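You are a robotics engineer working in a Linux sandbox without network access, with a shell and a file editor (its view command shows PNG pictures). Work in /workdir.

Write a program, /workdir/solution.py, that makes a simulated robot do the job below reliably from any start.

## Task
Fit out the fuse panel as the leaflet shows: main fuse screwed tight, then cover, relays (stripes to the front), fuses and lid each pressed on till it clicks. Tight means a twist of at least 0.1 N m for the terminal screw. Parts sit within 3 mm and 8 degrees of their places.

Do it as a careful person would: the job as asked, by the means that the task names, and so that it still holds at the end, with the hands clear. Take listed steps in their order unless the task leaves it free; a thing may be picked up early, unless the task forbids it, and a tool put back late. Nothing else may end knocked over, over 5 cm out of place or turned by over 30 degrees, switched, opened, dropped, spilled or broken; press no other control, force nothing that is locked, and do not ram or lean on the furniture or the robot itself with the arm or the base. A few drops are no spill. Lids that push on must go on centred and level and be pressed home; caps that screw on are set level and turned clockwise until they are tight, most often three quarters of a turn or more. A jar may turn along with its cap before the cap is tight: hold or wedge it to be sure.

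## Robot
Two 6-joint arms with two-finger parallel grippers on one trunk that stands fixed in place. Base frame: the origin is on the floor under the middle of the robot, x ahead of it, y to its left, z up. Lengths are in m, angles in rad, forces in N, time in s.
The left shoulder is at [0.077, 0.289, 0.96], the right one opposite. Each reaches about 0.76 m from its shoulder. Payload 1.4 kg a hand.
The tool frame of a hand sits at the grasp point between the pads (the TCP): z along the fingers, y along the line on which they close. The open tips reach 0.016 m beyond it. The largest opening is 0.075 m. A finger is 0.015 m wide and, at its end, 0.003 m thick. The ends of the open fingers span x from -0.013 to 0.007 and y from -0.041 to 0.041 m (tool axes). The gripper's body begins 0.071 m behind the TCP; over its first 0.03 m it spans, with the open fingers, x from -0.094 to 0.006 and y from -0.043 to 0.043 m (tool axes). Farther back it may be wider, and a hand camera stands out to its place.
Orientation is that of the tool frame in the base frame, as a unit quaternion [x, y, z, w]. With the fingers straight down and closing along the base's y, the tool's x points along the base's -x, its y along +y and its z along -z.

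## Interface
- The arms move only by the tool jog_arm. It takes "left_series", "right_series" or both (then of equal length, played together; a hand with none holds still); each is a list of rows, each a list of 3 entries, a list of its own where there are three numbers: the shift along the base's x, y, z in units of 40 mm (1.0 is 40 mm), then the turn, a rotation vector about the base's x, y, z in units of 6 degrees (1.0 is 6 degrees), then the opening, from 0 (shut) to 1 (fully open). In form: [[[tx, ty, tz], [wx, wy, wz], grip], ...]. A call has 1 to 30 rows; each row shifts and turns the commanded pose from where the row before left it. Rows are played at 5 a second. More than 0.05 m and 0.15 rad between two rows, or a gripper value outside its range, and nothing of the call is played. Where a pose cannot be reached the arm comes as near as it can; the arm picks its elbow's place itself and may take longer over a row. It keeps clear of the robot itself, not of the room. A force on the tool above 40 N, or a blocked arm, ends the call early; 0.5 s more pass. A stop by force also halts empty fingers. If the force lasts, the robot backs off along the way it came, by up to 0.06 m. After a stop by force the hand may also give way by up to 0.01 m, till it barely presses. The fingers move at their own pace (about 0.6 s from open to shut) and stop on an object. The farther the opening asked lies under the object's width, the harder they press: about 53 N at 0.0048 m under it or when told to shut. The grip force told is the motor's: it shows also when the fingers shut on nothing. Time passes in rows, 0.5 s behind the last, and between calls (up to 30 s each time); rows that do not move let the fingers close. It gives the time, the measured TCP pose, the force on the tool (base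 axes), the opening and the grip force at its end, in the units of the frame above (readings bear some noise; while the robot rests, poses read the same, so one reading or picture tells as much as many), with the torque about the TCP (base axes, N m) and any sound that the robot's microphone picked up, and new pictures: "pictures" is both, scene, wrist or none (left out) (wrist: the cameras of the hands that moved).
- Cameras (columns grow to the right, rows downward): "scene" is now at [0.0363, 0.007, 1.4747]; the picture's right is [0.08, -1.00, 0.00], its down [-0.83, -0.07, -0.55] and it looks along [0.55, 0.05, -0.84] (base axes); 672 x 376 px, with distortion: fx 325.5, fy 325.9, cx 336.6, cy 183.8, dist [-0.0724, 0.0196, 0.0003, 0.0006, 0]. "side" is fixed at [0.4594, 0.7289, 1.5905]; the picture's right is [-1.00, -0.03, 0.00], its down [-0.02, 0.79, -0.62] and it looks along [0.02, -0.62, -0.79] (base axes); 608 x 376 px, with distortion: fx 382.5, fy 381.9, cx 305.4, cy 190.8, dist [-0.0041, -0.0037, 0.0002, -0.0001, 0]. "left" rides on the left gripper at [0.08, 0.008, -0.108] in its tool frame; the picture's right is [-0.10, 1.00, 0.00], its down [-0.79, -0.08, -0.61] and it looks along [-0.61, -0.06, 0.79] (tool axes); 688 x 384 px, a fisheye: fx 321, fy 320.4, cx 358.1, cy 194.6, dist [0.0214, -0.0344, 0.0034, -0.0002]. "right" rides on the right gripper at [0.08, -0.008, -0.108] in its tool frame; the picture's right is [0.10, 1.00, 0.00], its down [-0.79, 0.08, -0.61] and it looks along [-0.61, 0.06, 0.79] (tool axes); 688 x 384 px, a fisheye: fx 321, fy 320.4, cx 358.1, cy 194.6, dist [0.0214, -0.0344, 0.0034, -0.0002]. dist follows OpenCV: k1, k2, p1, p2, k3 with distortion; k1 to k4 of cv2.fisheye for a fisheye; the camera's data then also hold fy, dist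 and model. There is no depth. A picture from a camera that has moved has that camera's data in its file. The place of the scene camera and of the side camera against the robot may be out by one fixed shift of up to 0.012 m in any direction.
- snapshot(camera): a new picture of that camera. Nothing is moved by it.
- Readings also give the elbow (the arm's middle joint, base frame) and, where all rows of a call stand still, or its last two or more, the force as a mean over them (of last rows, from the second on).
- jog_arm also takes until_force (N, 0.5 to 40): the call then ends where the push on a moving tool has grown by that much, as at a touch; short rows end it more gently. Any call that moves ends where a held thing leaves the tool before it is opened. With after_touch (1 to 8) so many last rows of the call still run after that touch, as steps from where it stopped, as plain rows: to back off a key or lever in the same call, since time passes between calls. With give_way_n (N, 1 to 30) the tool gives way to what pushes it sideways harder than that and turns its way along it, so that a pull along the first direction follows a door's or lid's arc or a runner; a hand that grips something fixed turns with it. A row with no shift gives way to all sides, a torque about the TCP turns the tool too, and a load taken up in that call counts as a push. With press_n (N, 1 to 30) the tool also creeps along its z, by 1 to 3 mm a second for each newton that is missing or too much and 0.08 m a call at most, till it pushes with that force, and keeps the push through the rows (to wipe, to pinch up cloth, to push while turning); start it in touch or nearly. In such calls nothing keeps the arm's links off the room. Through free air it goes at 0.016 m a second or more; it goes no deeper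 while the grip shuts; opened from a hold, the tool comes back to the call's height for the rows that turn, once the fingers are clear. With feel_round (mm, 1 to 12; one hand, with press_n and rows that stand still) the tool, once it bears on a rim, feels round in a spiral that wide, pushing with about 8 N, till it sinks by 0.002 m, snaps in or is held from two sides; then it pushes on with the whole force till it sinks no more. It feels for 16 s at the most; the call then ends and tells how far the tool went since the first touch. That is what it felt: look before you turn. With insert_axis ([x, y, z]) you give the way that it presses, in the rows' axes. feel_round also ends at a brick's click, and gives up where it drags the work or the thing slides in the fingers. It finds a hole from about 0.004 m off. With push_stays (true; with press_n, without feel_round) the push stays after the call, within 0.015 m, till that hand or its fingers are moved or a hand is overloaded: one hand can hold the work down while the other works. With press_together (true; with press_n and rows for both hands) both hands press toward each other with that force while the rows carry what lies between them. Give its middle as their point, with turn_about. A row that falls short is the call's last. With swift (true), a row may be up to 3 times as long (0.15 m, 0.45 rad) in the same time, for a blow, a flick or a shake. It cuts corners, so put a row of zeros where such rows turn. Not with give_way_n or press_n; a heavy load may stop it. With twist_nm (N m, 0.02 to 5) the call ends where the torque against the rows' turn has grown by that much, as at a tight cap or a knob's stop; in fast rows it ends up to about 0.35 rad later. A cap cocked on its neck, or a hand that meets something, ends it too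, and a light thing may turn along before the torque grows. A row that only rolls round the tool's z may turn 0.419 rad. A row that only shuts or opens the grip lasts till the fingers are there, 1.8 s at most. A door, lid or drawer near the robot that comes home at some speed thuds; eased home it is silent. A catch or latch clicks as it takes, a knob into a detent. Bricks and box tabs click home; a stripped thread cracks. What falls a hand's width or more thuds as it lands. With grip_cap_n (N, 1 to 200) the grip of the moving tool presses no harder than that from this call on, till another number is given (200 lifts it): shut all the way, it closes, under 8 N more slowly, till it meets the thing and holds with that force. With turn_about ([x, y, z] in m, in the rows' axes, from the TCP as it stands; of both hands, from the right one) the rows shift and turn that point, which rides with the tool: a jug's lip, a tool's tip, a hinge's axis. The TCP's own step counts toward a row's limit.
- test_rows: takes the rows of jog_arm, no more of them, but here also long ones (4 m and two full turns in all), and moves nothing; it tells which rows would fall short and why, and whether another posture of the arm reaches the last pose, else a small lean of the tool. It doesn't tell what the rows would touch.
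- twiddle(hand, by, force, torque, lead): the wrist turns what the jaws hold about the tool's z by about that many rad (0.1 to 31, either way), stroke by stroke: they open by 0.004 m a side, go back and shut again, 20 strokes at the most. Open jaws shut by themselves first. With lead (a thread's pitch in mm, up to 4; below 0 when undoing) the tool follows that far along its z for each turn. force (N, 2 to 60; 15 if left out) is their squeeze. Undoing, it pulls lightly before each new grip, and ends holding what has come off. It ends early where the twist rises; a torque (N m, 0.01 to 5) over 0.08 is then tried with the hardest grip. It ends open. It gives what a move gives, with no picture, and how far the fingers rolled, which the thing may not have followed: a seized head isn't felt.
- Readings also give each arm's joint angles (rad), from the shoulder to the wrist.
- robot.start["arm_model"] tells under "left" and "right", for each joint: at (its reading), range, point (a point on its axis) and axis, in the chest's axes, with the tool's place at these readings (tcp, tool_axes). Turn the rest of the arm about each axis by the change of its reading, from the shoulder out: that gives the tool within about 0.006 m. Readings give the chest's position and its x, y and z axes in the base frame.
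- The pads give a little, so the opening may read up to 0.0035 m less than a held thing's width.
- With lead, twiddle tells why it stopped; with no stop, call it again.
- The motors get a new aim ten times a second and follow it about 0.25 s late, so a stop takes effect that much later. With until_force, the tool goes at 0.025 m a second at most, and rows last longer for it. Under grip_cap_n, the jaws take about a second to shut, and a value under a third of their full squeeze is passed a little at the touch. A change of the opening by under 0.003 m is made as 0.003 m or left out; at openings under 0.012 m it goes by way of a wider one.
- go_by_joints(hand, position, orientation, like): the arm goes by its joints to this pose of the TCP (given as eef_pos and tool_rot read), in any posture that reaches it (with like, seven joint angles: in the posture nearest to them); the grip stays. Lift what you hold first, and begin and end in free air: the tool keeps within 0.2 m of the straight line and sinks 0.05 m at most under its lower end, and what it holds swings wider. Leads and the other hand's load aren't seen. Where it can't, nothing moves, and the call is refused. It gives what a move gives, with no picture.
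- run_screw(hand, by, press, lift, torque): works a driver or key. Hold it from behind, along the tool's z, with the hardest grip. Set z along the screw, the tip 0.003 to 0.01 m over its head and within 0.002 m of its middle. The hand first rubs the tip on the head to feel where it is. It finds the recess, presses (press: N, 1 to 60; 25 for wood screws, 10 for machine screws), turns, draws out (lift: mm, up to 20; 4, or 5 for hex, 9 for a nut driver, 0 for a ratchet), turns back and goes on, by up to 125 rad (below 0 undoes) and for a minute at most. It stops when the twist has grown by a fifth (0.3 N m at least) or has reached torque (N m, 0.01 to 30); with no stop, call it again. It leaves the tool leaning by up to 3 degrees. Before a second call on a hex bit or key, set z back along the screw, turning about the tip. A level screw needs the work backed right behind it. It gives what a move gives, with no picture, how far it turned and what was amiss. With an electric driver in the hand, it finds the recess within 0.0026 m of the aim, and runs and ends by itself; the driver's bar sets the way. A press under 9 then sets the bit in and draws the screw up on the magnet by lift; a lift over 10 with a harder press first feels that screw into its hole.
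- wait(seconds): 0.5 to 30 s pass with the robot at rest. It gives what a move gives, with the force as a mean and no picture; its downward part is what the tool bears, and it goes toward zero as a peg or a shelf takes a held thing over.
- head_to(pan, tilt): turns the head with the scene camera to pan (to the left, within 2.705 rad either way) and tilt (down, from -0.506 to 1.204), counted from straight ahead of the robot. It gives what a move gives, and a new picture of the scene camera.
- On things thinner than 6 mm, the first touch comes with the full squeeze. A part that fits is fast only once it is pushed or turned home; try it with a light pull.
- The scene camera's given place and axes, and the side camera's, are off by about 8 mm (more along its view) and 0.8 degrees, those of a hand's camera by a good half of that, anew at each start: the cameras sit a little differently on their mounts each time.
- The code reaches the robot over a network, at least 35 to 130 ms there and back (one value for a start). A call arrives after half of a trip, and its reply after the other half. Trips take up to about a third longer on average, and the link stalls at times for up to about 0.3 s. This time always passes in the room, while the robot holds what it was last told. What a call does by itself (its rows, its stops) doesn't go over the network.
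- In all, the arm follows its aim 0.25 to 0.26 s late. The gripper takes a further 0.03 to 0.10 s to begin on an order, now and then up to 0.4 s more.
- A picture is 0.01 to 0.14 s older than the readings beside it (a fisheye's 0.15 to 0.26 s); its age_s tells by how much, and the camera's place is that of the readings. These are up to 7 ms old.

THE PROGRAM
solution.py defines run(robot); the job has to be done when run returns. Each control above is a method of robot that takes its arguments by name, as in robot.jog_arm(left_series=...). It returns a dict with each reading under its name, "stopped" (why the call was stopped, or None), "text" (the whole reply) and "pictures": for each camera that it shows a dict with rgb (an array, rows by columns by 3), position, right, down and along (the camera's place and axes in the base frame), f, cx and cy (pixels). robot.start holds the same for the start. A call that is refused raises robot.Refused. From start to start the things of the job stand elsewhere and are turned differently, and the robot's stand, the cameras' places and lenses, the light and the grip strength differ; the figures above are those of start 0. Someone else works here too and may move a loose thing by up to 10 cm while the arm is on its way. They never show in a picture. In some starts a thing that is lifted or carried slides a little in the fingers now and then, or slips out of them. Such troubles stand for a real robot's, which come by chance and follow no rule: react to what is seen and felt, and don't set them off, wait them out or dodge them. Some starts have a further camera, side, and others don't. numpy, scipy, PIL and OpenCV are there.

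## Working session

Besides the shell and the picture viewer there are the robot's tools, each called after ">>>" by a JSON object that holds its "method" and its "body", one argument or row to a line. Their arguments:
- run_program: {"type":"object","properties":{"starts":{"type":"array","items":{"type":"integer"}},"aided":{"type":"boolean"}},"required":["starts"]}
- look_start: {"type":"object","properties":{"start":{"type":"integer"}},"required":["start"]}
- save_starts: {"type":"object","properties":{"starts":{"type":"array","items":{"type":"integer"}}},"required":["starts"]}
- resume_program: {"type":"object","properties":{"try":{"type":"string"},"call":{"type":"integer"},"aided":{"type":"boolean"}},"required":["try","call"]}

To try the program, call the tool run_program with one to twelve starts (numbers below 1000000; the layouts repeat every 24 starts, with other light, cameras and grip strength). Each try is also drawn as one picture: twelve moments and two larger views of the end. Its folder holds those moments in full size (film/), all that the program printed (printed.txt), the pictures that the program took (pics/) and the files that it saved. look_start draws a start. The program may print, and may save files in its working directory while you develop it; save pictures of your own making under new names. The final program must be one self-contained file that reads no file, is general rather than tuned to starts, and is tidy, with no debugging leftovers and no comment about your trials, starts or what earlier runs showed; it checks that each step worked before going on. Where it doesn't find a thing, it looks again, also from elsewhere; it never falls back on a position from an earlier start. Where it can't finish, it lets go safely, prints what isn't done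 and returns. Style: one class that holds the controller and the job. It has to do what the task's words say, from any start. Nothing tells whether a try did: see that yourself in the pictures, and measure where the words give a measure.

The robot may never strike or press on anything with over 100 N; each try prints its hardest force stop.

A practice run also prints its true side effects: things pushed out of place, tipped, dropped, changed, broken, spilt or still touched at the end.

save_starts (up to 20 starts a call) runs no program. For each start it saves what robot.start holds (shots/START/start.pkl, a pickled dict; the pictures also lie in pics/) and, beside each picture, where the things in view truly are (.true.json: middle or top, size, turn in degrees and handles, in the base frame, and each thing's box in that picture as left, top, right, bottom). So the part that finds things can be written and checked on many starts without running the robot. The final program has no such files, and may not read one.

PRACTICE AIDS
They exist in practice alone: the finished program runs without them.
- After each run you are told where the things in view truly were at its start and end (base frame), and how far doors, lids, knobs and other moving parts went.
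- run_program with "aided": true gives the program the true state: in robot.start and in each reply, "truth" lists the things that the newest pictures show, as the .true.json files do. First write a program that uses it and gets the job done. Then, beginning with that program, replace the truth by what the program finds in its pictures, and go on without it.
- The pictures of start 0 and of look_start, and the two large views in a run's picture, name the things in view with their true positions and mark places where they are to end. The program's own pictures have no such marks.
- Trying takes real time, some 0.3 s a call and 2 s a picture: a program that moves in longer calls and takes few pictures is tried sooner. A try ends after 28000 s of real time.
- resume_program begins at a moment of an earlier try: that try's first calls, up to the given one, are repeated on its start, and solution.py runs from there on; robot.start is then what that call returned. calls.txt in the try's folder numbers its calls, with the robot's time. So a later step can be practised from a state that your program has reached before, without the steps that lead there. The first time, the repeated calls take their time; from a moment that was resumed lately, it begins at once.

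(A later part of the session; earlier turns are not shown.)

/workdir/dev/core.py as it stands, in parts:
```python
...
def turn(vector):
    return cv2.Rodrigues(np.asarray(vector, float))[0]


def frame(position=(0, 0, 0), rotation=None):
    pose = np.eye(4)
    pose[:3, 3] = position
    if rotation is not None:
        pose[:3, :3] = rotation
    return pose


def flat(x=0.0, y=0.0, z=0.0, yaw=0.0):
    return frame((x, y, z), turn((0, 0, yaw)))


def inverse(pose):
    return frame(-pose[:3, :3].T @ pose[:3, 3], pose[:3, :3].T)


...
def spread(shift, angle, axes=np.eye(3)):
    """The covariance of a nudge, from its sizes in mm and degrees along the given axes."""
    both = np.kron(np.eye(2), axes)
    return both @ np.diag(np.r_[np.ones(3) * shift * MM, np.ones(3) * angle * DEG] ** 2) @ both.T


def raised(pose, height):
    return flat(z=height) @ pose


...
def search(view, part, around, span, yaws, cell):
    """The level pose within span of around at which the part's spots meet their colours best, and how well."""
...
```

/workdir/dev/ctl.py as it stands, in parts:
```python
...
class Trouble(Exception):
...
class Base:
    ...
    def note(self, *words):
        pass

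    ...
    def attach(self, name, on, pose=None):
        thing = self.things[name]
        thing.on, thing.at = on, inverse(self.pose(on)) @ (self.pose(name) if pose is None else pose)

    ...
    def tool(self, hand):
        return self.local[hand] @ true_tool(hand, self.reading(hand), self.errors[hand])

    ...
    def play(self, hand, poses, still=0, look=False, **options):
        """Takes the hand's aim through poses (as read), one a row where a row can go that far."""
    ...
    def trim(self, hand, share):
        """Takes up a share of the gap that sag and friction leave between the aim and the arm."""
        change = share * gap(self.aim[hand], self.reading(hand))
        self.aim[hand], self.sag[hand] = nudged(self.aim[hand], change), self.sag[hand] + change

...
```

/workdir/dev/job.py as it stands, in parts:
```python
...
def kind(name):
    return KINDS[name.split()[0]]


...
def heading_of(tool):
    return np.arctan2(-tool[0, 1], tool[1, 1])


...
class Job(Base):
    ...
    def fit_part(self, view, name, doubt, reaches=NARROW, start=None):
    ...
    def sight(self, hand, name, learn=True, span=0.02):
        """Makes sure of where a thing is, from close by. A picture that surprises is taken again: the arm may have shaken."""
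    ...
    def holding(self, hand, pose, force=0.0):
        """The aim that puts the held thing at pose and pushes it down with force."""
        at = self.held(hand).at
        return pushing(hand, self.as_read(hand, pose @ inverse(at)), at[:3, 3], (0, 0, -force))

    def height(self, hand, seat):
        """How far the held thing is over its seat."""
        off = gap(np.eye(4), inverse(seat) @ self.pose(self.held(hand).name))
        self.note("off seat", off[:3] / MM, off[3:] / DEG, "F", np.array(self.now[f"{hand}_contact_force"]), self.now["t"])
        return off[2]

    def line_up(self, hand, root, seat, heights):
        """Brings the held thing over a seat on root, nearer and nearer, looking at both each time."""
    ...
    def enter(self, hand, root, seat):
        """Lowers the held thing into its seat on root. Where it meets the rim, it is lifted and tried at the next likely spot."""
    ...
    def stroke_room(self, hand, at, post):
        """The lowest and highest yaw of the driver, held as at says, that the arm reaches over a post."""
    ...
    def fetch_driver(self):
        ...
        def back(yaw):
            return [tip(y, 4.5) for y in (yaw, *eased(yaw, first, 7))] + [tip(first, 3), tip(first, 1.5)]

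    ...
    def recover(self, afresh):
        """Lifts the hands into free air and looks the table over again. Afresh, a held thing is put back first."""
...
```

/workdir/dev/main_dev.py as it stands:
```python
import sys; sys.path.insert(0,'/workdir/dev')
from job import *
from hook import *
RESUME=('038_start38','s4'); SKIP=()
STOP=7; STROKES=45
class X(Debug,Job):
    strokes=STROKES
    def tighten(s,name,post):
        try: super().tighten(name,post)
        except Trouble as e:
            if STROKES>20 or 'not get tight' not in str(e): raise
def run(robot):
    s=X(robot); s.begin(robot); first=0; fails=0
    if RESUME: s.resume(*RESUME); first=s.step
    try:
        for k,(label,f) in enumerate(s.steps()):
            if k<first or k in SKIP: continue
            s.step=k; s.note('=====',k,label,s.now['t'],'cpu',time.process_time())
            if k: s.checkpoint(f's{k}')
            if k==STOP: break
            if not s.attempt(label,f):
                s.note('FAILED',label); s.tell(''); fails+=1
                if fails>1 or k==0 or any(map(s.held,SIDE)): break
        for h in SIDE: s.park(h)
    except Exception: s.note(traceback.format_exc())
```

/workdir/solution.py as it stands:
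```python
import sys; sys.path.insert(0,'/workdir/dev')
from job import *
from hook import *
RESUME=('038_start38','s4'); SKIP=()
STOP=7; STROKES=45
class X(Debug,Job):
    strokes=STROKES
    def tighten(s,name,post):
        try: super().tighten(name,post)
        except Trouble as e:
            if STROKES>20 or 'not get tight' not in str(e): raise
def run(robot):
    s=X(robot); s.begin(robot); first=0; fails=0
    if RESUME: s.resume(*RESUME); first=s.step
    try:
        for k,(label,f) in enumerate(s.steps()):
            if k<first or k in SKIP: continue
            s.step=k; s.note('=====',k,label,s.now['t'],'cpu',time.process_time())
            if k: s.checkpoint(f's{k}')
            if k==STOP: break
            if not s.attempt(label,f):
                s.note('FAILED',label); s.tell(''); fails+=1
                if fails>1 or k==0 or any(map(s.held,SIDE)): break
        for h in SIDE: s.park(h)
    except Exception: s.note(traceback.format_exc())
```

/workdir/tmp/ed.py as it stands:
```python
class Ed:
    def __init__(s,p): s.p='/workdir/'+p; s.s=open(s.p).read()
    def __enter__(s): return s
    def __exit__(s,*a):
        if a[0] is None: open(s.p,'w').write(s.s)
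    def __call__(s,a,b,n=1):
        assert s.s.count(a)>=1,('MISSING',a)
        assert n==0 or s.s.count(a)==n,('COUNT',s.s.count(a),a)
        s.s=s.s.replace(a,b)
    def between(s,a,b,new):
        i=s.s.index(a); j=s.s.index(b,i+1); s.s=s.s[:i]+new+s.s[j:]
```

View /workdir/tmp/a.png

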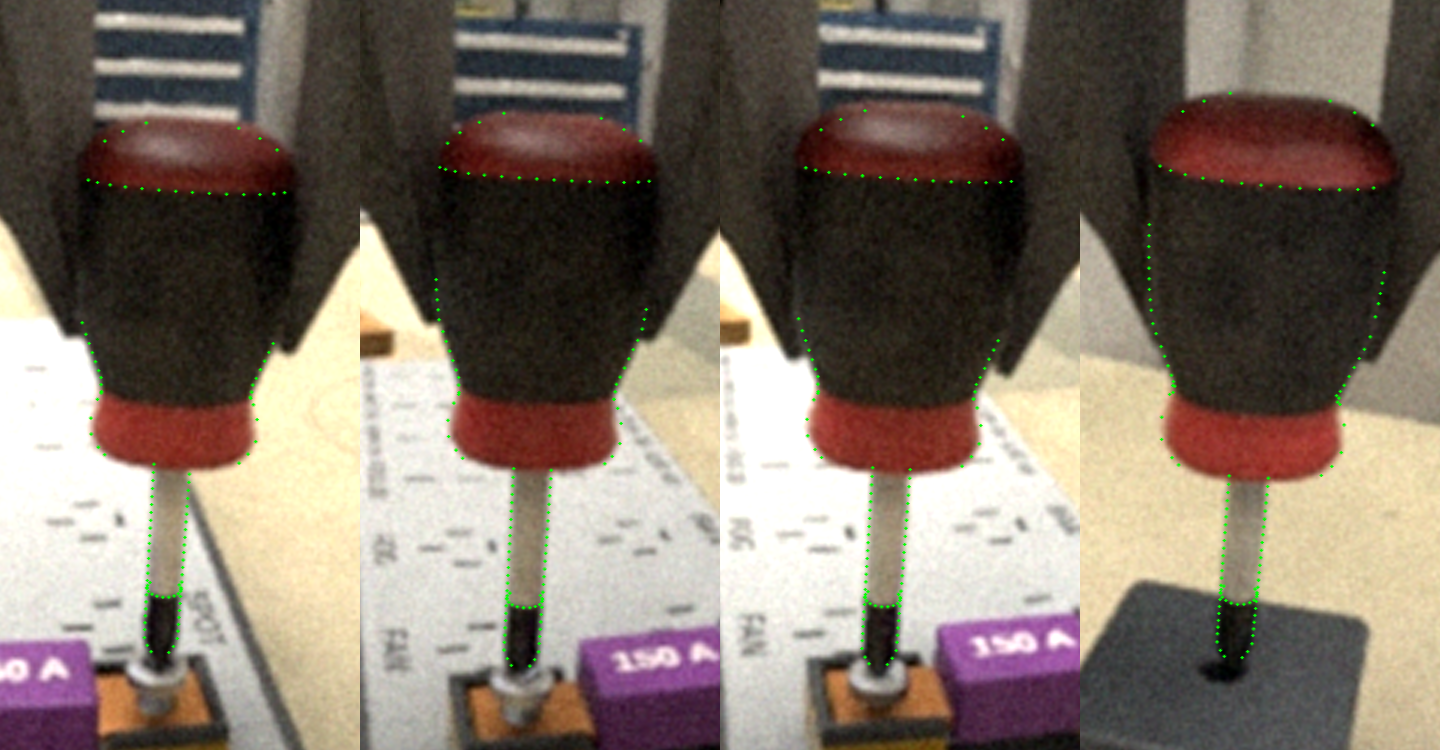

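```bash
cd /workdir/tmp; python - <<'E'
from ed import Ed
with Ed('dev/job.py') as e:
    e('''    def stray(self, hand):''','''    def feel_tip(self, hand, root, spot):
        """Sets the driver's tip on a level spot of root: the camera tells in what direction the tip lies, the touch how far off."""
        place, pose = self.pose(root) @ spot, self.pose("driver")
        over = [self.holding(hand, raised(pose, max(place[2, 3] + 7 * MM - pose[2, 3], 0))), self.holding(hand, raised(place, 7 * MM))]
        down = [self.holding(hand, raised(place, height * MM), force) for height, force in ((4, 0), (1, 0), (-1, 2), (-2, 4))]
        self.play(hand, over + down, look=True)
        view = self.sight(hand, root, learn=False)
        pose, before = self.pose("driver"), self.things["driver"].at
        ray = pose[:3, 3] - view.pose[:3, 3]
        self.attach("driver", hand, frame(ray / ray[2] * (place[2, 3] - pose[2, 3])) @ pose)
        fit = self.fit_part(view, "driver", spread(np.array([2, 1, 0.1]), np.array([0.7, 4, 0.7]), turn((0, 0, heading_of(self.tool(hand))))), WIDE)
        self.attach("driver", hand, fit.pose if fit.match > 0.4 else pose)
        self.note("FELT", (self.things["driver"].at - before)[:3, 3] / MM, "dz", (place[2, 3] - pose[2, 3]) / MM, "tcp", inverse(self.things["driver"].at)[:3, 3] / MM,
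                  "tilt", np.arccos(-self.things["driver"].at[2, 2]) / DEG, "F", np.array(self.now[f"{hand}_contact_force"]))
        self.play(hand, over[::-1])

    def stray(self, hand):''')
    e('''        self.trim(hand, 0.5)
        strays = np.tile(self.stray(hand), (3, 1))
        for k in (1, 0):
''','''        self.trim(hand, 0.5)
        strays = np.tile(self.stray(hand), (3, 1))
        fuse_top, felt, rises = flat(0, -113 * MM, 24.8 * MM, first), np.zeros(3), []
        for k in (1, 0):
''')
    e('''        self.play(hand, back(last), look=True, swift=True)
        for stroke in range(self.strokes):
            for attempt in range(3):
''','''        self.play(hand, back(last), look=True, swift=True)
        while len(rises) < 12 or rises[-12] - rise > 0.8 * MM:
            stroke = len(rises)
            if stroke == self.strokes:
                break
            rises.append(rise)
            for attempt in range(3):
''')
    e('''                if np.linalg.norm(error[:2]) < 2 * MM and abs(error[2]) < 2.5 * MM:
''','''                if np.linalg.norm(driver.at[:3, 3] - felt) > 2 * MM or len(rises) % 9 == attempt == 0:
                    self.feel_tip(hand, "panel", fuse_top)
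                    felt = driver.at[:3, 3]
                elif np.linalg.norm(error[:2]) < 2 * MM and abs(error[2]) < 2.5 * MM:
''')
    e('''        hand = self.fetch_driver()
        low, high = self.stroke_room(hand, self.things["driver"].at, post)''','''        hand, driver = self.fetch_driver(), self.things["driver"]
        low, high = self.stroke_room(hand, driver.at, post)''')
    e('''            place = self.enter(hand, on, at)
            self.play(hand, [self.holding(hand, raised(place, height)) for height in np.linspace(kind(thing.name).entry - 5 * MM, -MM, 5)])
            self.height(hand, place)
''','''            if thing.name == "driver":
                top = flat(z=32.7 * MM) @ at @ flat(14 * MM)
                self.line_up(hand, on, top, (0.015,))
                self.feel_tip(hand, on, top)
            place = self.enter(hand, on, at)
            heights = np.linspace(kind(thing.name).entry - 5 * MM, -MM, 5)
            self.play(hand, [self.holding(hand, raised(place, height)) for height in heights], until_force=12)
            if self.height(hand, place) > 5 * MM:
                raise Trouble(f"the {thing.name} sticks in the {on}")
''')
with Ed('dev/main_dev.py') as e:
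    e("                if fails>1 or k==0","                if fails>1 or k<7")
    e("class X(Debug,Job):\n","class X(Debug,Job):\n    def recover(s,afresh):\n        s.count=getattr(s,'count',0)+1\n        if s.count>MAXREC: raise SystemError('too many troubles')\n        super().recover(afresh)\n")
    e("STOP=7; STROKES=45","STOP=7; STROKES=45; MAXREC=1")
E
cd ..; cp dev/main_dev.py solution.py; cat > tight.sh <<'E'
#!/bin/bash
d=$(ls -d /workdir/runs/${1:-}* | tail -1); python3 - $d <<'P'
import sys,re
out=[];prev=None
for l in open(sys.argv[1]+'/dbg.txt'):
    if re.search(r'=====.*(tight|driver)|TROUBLE|SLID|FELT|Error|File|strokes|lifted|\] twist',l): out.append('\n'+l.strip()[:150]+'\n')
    m=re.search(r'hover (\d+) \[(.*?)\] tilt \S+ (.*)',l)
    if m:
        T=eval(m[3]); e=[float(x) for x in m[2].split()]
        if prev and len(prev)==len(T): d=max(((a[0]-b[0]+5)%360-5 for a,b in zip(prev,T))); 
        else: d=0
        prev=T; out.append(f'{d:.0f}°' + ('!' if max(map(abs,e))>2 else '')+' ')
    m=re.search(r'\] rise (\S+)',l)
    if m: out.append(f'r{float(m[1]):.1f} ')
    m=re.search(r'turned (\S+) twist (\S+) (\S+)',l)
    if m: out.append(f'h{float(m[3]):.1f}| ')
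print(''.join(out).replace('\n\n','\n'))
P
E
chmod +x tight.sh
```

```text
(no output)
```

>>> {"method": "resume_program", "body": {
  "try": "038_start38",
  "call": 52,
  "aided": true
}}

```text
start 38: the program ran to its end; ended at 684 s after 192 calls; force stops 0; side effects: fuse driver is still touched; picture: runs/040_start38/film.png
truly, at the start (base frame, m): main fuse middle [0.62, -0.152, 0.763], turned -102.0 degrees; green fuse middle [0.475, 0.329, 0.771], turned -68.0 degrees; yellow fuse middle [0.417, 0.344, 0.771], turned -68.0 degrees; red fuse middle [0.458, 0.244, 0.771], turned -68.0 degrees; orange fuse middle [0.489, 0.295, 0.771], turned -68.0 degrees; blue fuse middle [0.431, 0.31, 0.771], turned -68.0 degrees; orange fuse middle [0.462, 0.362, 0.771], turned -68.0 degrees; yellow fuse middle [0.503, 0.262, 0.771], turned -68.0 degrees; green fuse middle [0.445, 0.277, 0.771], turned -68.0 degrees; blue relay middle [0.449, -0.191, 0.773], turned 175.0 degrees; white relay middle [0.402, -0.127, 0.773], turned -95.0 degrees; white relay middle [0.454, -0.131, 0.773], turned -95.0 degrees; brown relay middle [0.397, -0.186, 0.773], turned -5.0 degrees; terminal cover middle [0.744, -0.316, 0.755], turned -5.0 degrees; fuse panel lid middle [0.635, 0.351, 0.772], turned -81.0 degrees; stubby screwdriver middle [0.477, -0.315, 0.794], turned -87.0 degrees
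truly, at the end (base frame, m): main fuse middle [0.565, -0.053, 0.787], turned -90.0 degrees; green fuse middle [0.475, 0.329, 0.771], turned -68.0 degrees; yellow fuse middle [0.417, 0.344, 0.771], turned -68.0 degrees; red fuse middle [0.458, 0.244, 0.771], turned -68.0 degrees; orange fuse middle [0.489, 0.295, 0.771], turned -68.0 degrees; blue fuse middle [0.431, 0.31, 0.771], turned -68.0 degrees; orange fuse middle [0.462, 0.362, 0.771], turned -68.0 degrees; yellow fuse middle [0.503, 0.262, 0.771], turned -68.0 degrees; green fuse middle [0.445, 0.277, 0.771], turned -68.0 degrees; blue relay middle [0.449, -0.191, 0.773], turned 175.0 degrees; white relay middle [0.402, -0.127, 0.773], turned -95.0 degrees; white relay middle [0.454, -0.131, 0.773], turned -95.0 degrees; brown relay middle [0.397, -0.186, 0.773], turned -5.0 degrees; terminal screw middle [0.539, -0.053, 0.785], turned 21.0 degrees; terminal screw middle [0.59, -0.053, 0.782], turned -96.0 degrees; terminal cover middle [0.744, -0.316, 0.755], turned -5.0 degrees
tightening screw 1: the screw 1 does not get tight
tightening screw 1: the screw 1 does not get tight
```

```bash
cd /workdir; ./tight.sh; tail -22 $(ls -d runs/* | tail -1)/dbg.txt | grep -v shift | cut -c1-140
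```

```text
[52] ===== 4 tightening screw 0 106.50 cpu 0.41
[59] strokes 112.00 from 73.19
[62] SLID [ 3.69  2.04 -2.79] [ 0.57 -0.56  0.10]
0°! 
[66] FELT [-0.01 -0.00  1.36] dz -1.04 tcp [-5.78  0.03 76.14] tilt 40.95 F [-2.90 -1.40  2.70]
0°! 0° r5.0 h-3.9| 85° r4.8 h-4.1| 90° r4.8 h-3.6| 4° r4.8 h-3.9| 86° r4.6 h-4.3| 90°! r3.8 h-3.7| 86° r4.0 h-3.4| 90° r3.8 h-4.2| 90° 
[86] FELT [-0.13 -0.04  0.12] dz -0.0047 tcp [-5.51  0.28 76.74] tilt 40.59 F [ 0.60 -0.90  8.00]
0°! 0° r3.6 h-4.0| 90° r3.8 h-4.3| 4° r3.6 h-3.9| 86° r3.8 h-3.9| 90° r3.2 h-4.5| 90° r3.2 h-4.2| 90° r2.6 h-4.4| 90° r2.8 h-4.5| 90° r3.0 h-5.1| 90° 
[108] FELT [ 0.04 -0.06 -0.14] dz 0.0781 tcp [-5.01  0.28 77.14] tilt 41.46 F [ 1.20 -1.60  5.30]
0° r2.8 h-4.9| 90° r2.6 h-4.8| 90° r2.2 h-4.7| 89° r2.2 h-4.7| 87° r2.0 h-4.4| 50° r2.0 h-4.7| 0° r2.0 h-4.5| 0° r2.0 h-4.1| 2° r1.8 h-4.8| 42° 
[129] FELT [-0.11  0.02 -0.22] dz 0.24 tcp [-4.33  0.25 77.46] tilt 41.60 F [-3.30 -1.30  5.10]
0° r2.0 h-5.1| 90° r1.8 h-4.3| 90° r1.6 h-4.5| 38° r1.4 h-5.8| 53° r1.4 h-4.9| 
[141] twist 0.21 -0.0050 [(-109.0, 0.795), (-93.0, 0.79)]
[142] twist 0.29 -0.0045 [(-109.0, 0.795), (-96.0, 0.79)]
[143] lifted [(-109.0, 0.795), (-96.0, 0.79)]
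[143] ===== 5 tightening screw 1 391.60 cpu 56.42
[143] strokes 128.00 from 75.39
82° 
[149] FELT [ 0.19  0.01 -0.18] dz -0.0032 tcp [-3.92  0.37 77.77] tilt 41.72 F [-3.30 -1.00  4.20]
0° r5.2 h-3.1| 38° r5.2 h-2.8| 0° r4.6 h-2.5| 0° r5.0 h-2.8| 44° r5.2 h-3.1| 90° r4.8 h-2.5| 50° r5.2 h-2.6| 0° r5.2 h-2.9| 0° 
[168] FELT [ 0.36 -0.01 -0.39] dz 0.0516 tcp [-3.74  0.32 78.19] tilt 41.97 F [-3.00 -1.60  4.30]
0° r4.6 h-2.5| 0° r5.0 h-3.0| 0° r4.6 h-2.6| 0° r4.8 h-2.2| 0° r4.8 h-2.0| 0° r5.0 h-2.3| 0° r5.0 h-2.6| 
[184] TROUBLE tightening screw 1 the screw 1 does not get tight
[184] strokes 128.00 from 75.39
0° 
[190] FELT [ 0.18 -0.08 -0.25] dz 0.0504 tcp [-3.39  0.14 77.05] tilt 44.51 F [-0.60 -0.30  6.20]
0°! 0° r4.6 h-3.8| 40° r4.6 h-3.9| 90° r4.0 h-3.8| 90° r4.0 h-3.6| 90° r3.8 h-3.8| 90° r3.4 h-6.8| 0° r4.2 h-2.7| 49° r3.4 h-2.2| 47° 
[210] FELT [ 0.14 -0.05 -0.44] dz 0.19 tcp [-2.68  0.15 75.27] tilt 46.86 F [-3.40 -1.30  2.40]
0° r3.2 h-3.3| 84° 
[215] FELT [ 1.37 -0.10 -4.03] dz 1.99 tcp [-2.36  0.18 71.89] tilt 45.99 F [-0.60 -0.50  3.90]
0° r3.4 h-3.0| 47° r3.0 h-3.4| 43° r3.2 h-3.4| 59° r2.8 h-3.5| 0° r3.2 h-3.6| 0° r3.0 h-3.0| 0° r2.8 h-2.4| 1° r2.8 h-2.5| 0° 
[234] FELT [ 0.13 -0.05 -0.54] dz 0.28 tcp [-1.76  0.17 72.25] tilt 46.10 F [ 2.10 -0.20  4.90]
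0° r2.6 h-2.0| 0° r2.4 h-2.9| 0° r3.0 h-2.3| 0° r3.0 h-1.9| 
[244] TROUBLE tightening screw 1 the screw 1 does not get tight
File "solution.py", line 25, in run
File "/workdir/dev/job.py", line 617, in attempt
File "solution.py", line 9, in recover
if s.count>MAXREC: raise SystemError('too many troubles')
SystemError: too many troubles

[241] turned 98.00 twist 0.0142 -2.28
[242] locate panel 0.60 183 [ 0.51 -0.37 -0.21] [-0.03 -0.07 -0.07]
[242] fit driver 0.75 87 [-1.16  0.03  1.19] [0.06 0.94 0.01]
[242] fit driver 0.76 88 [-1.17  0.05  1.25] [0.11 0.96 0.01]
[242] hover 20 [-0.79  0.13 -0.77] tilt 47.17 [(21.0, 0.793), (-96.0, 0.79)]
[242] rise 3.00 0.89 [(21.0, 0.793), (-96.0, 0.79)]
[243] off seat [-2.99 -0.82 -1.90] [ -0.61  -0.04 -22.05] F [-2.30 -2.90  1.50] 680.70
[243] turned 98.00 twist 0.0477 -1.90
[244] TROUBLE tightening screw 1 the screw 1 does not get tight
[244] Traceback (most recent call last):
  File "solution.py", line 25, in run
    if not s.attempt(label,f):
           ~~~~~~~~~^^^^^^^^^
  File "/workdir/dev/job.py", line 617, in attempt
    self.recover(count == 2)
    ~~~~~~~~~~~~^^^^^^^^^^^^
  File "solution.py", line 9, in recover
    if s.count>MAXREC: raise SystemError('too many troubles')
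                       ^^^^^^^^^^^^^^^^^^^^^^^^^^^^^^^^^^^^^^
SystemError: too many troubles
```

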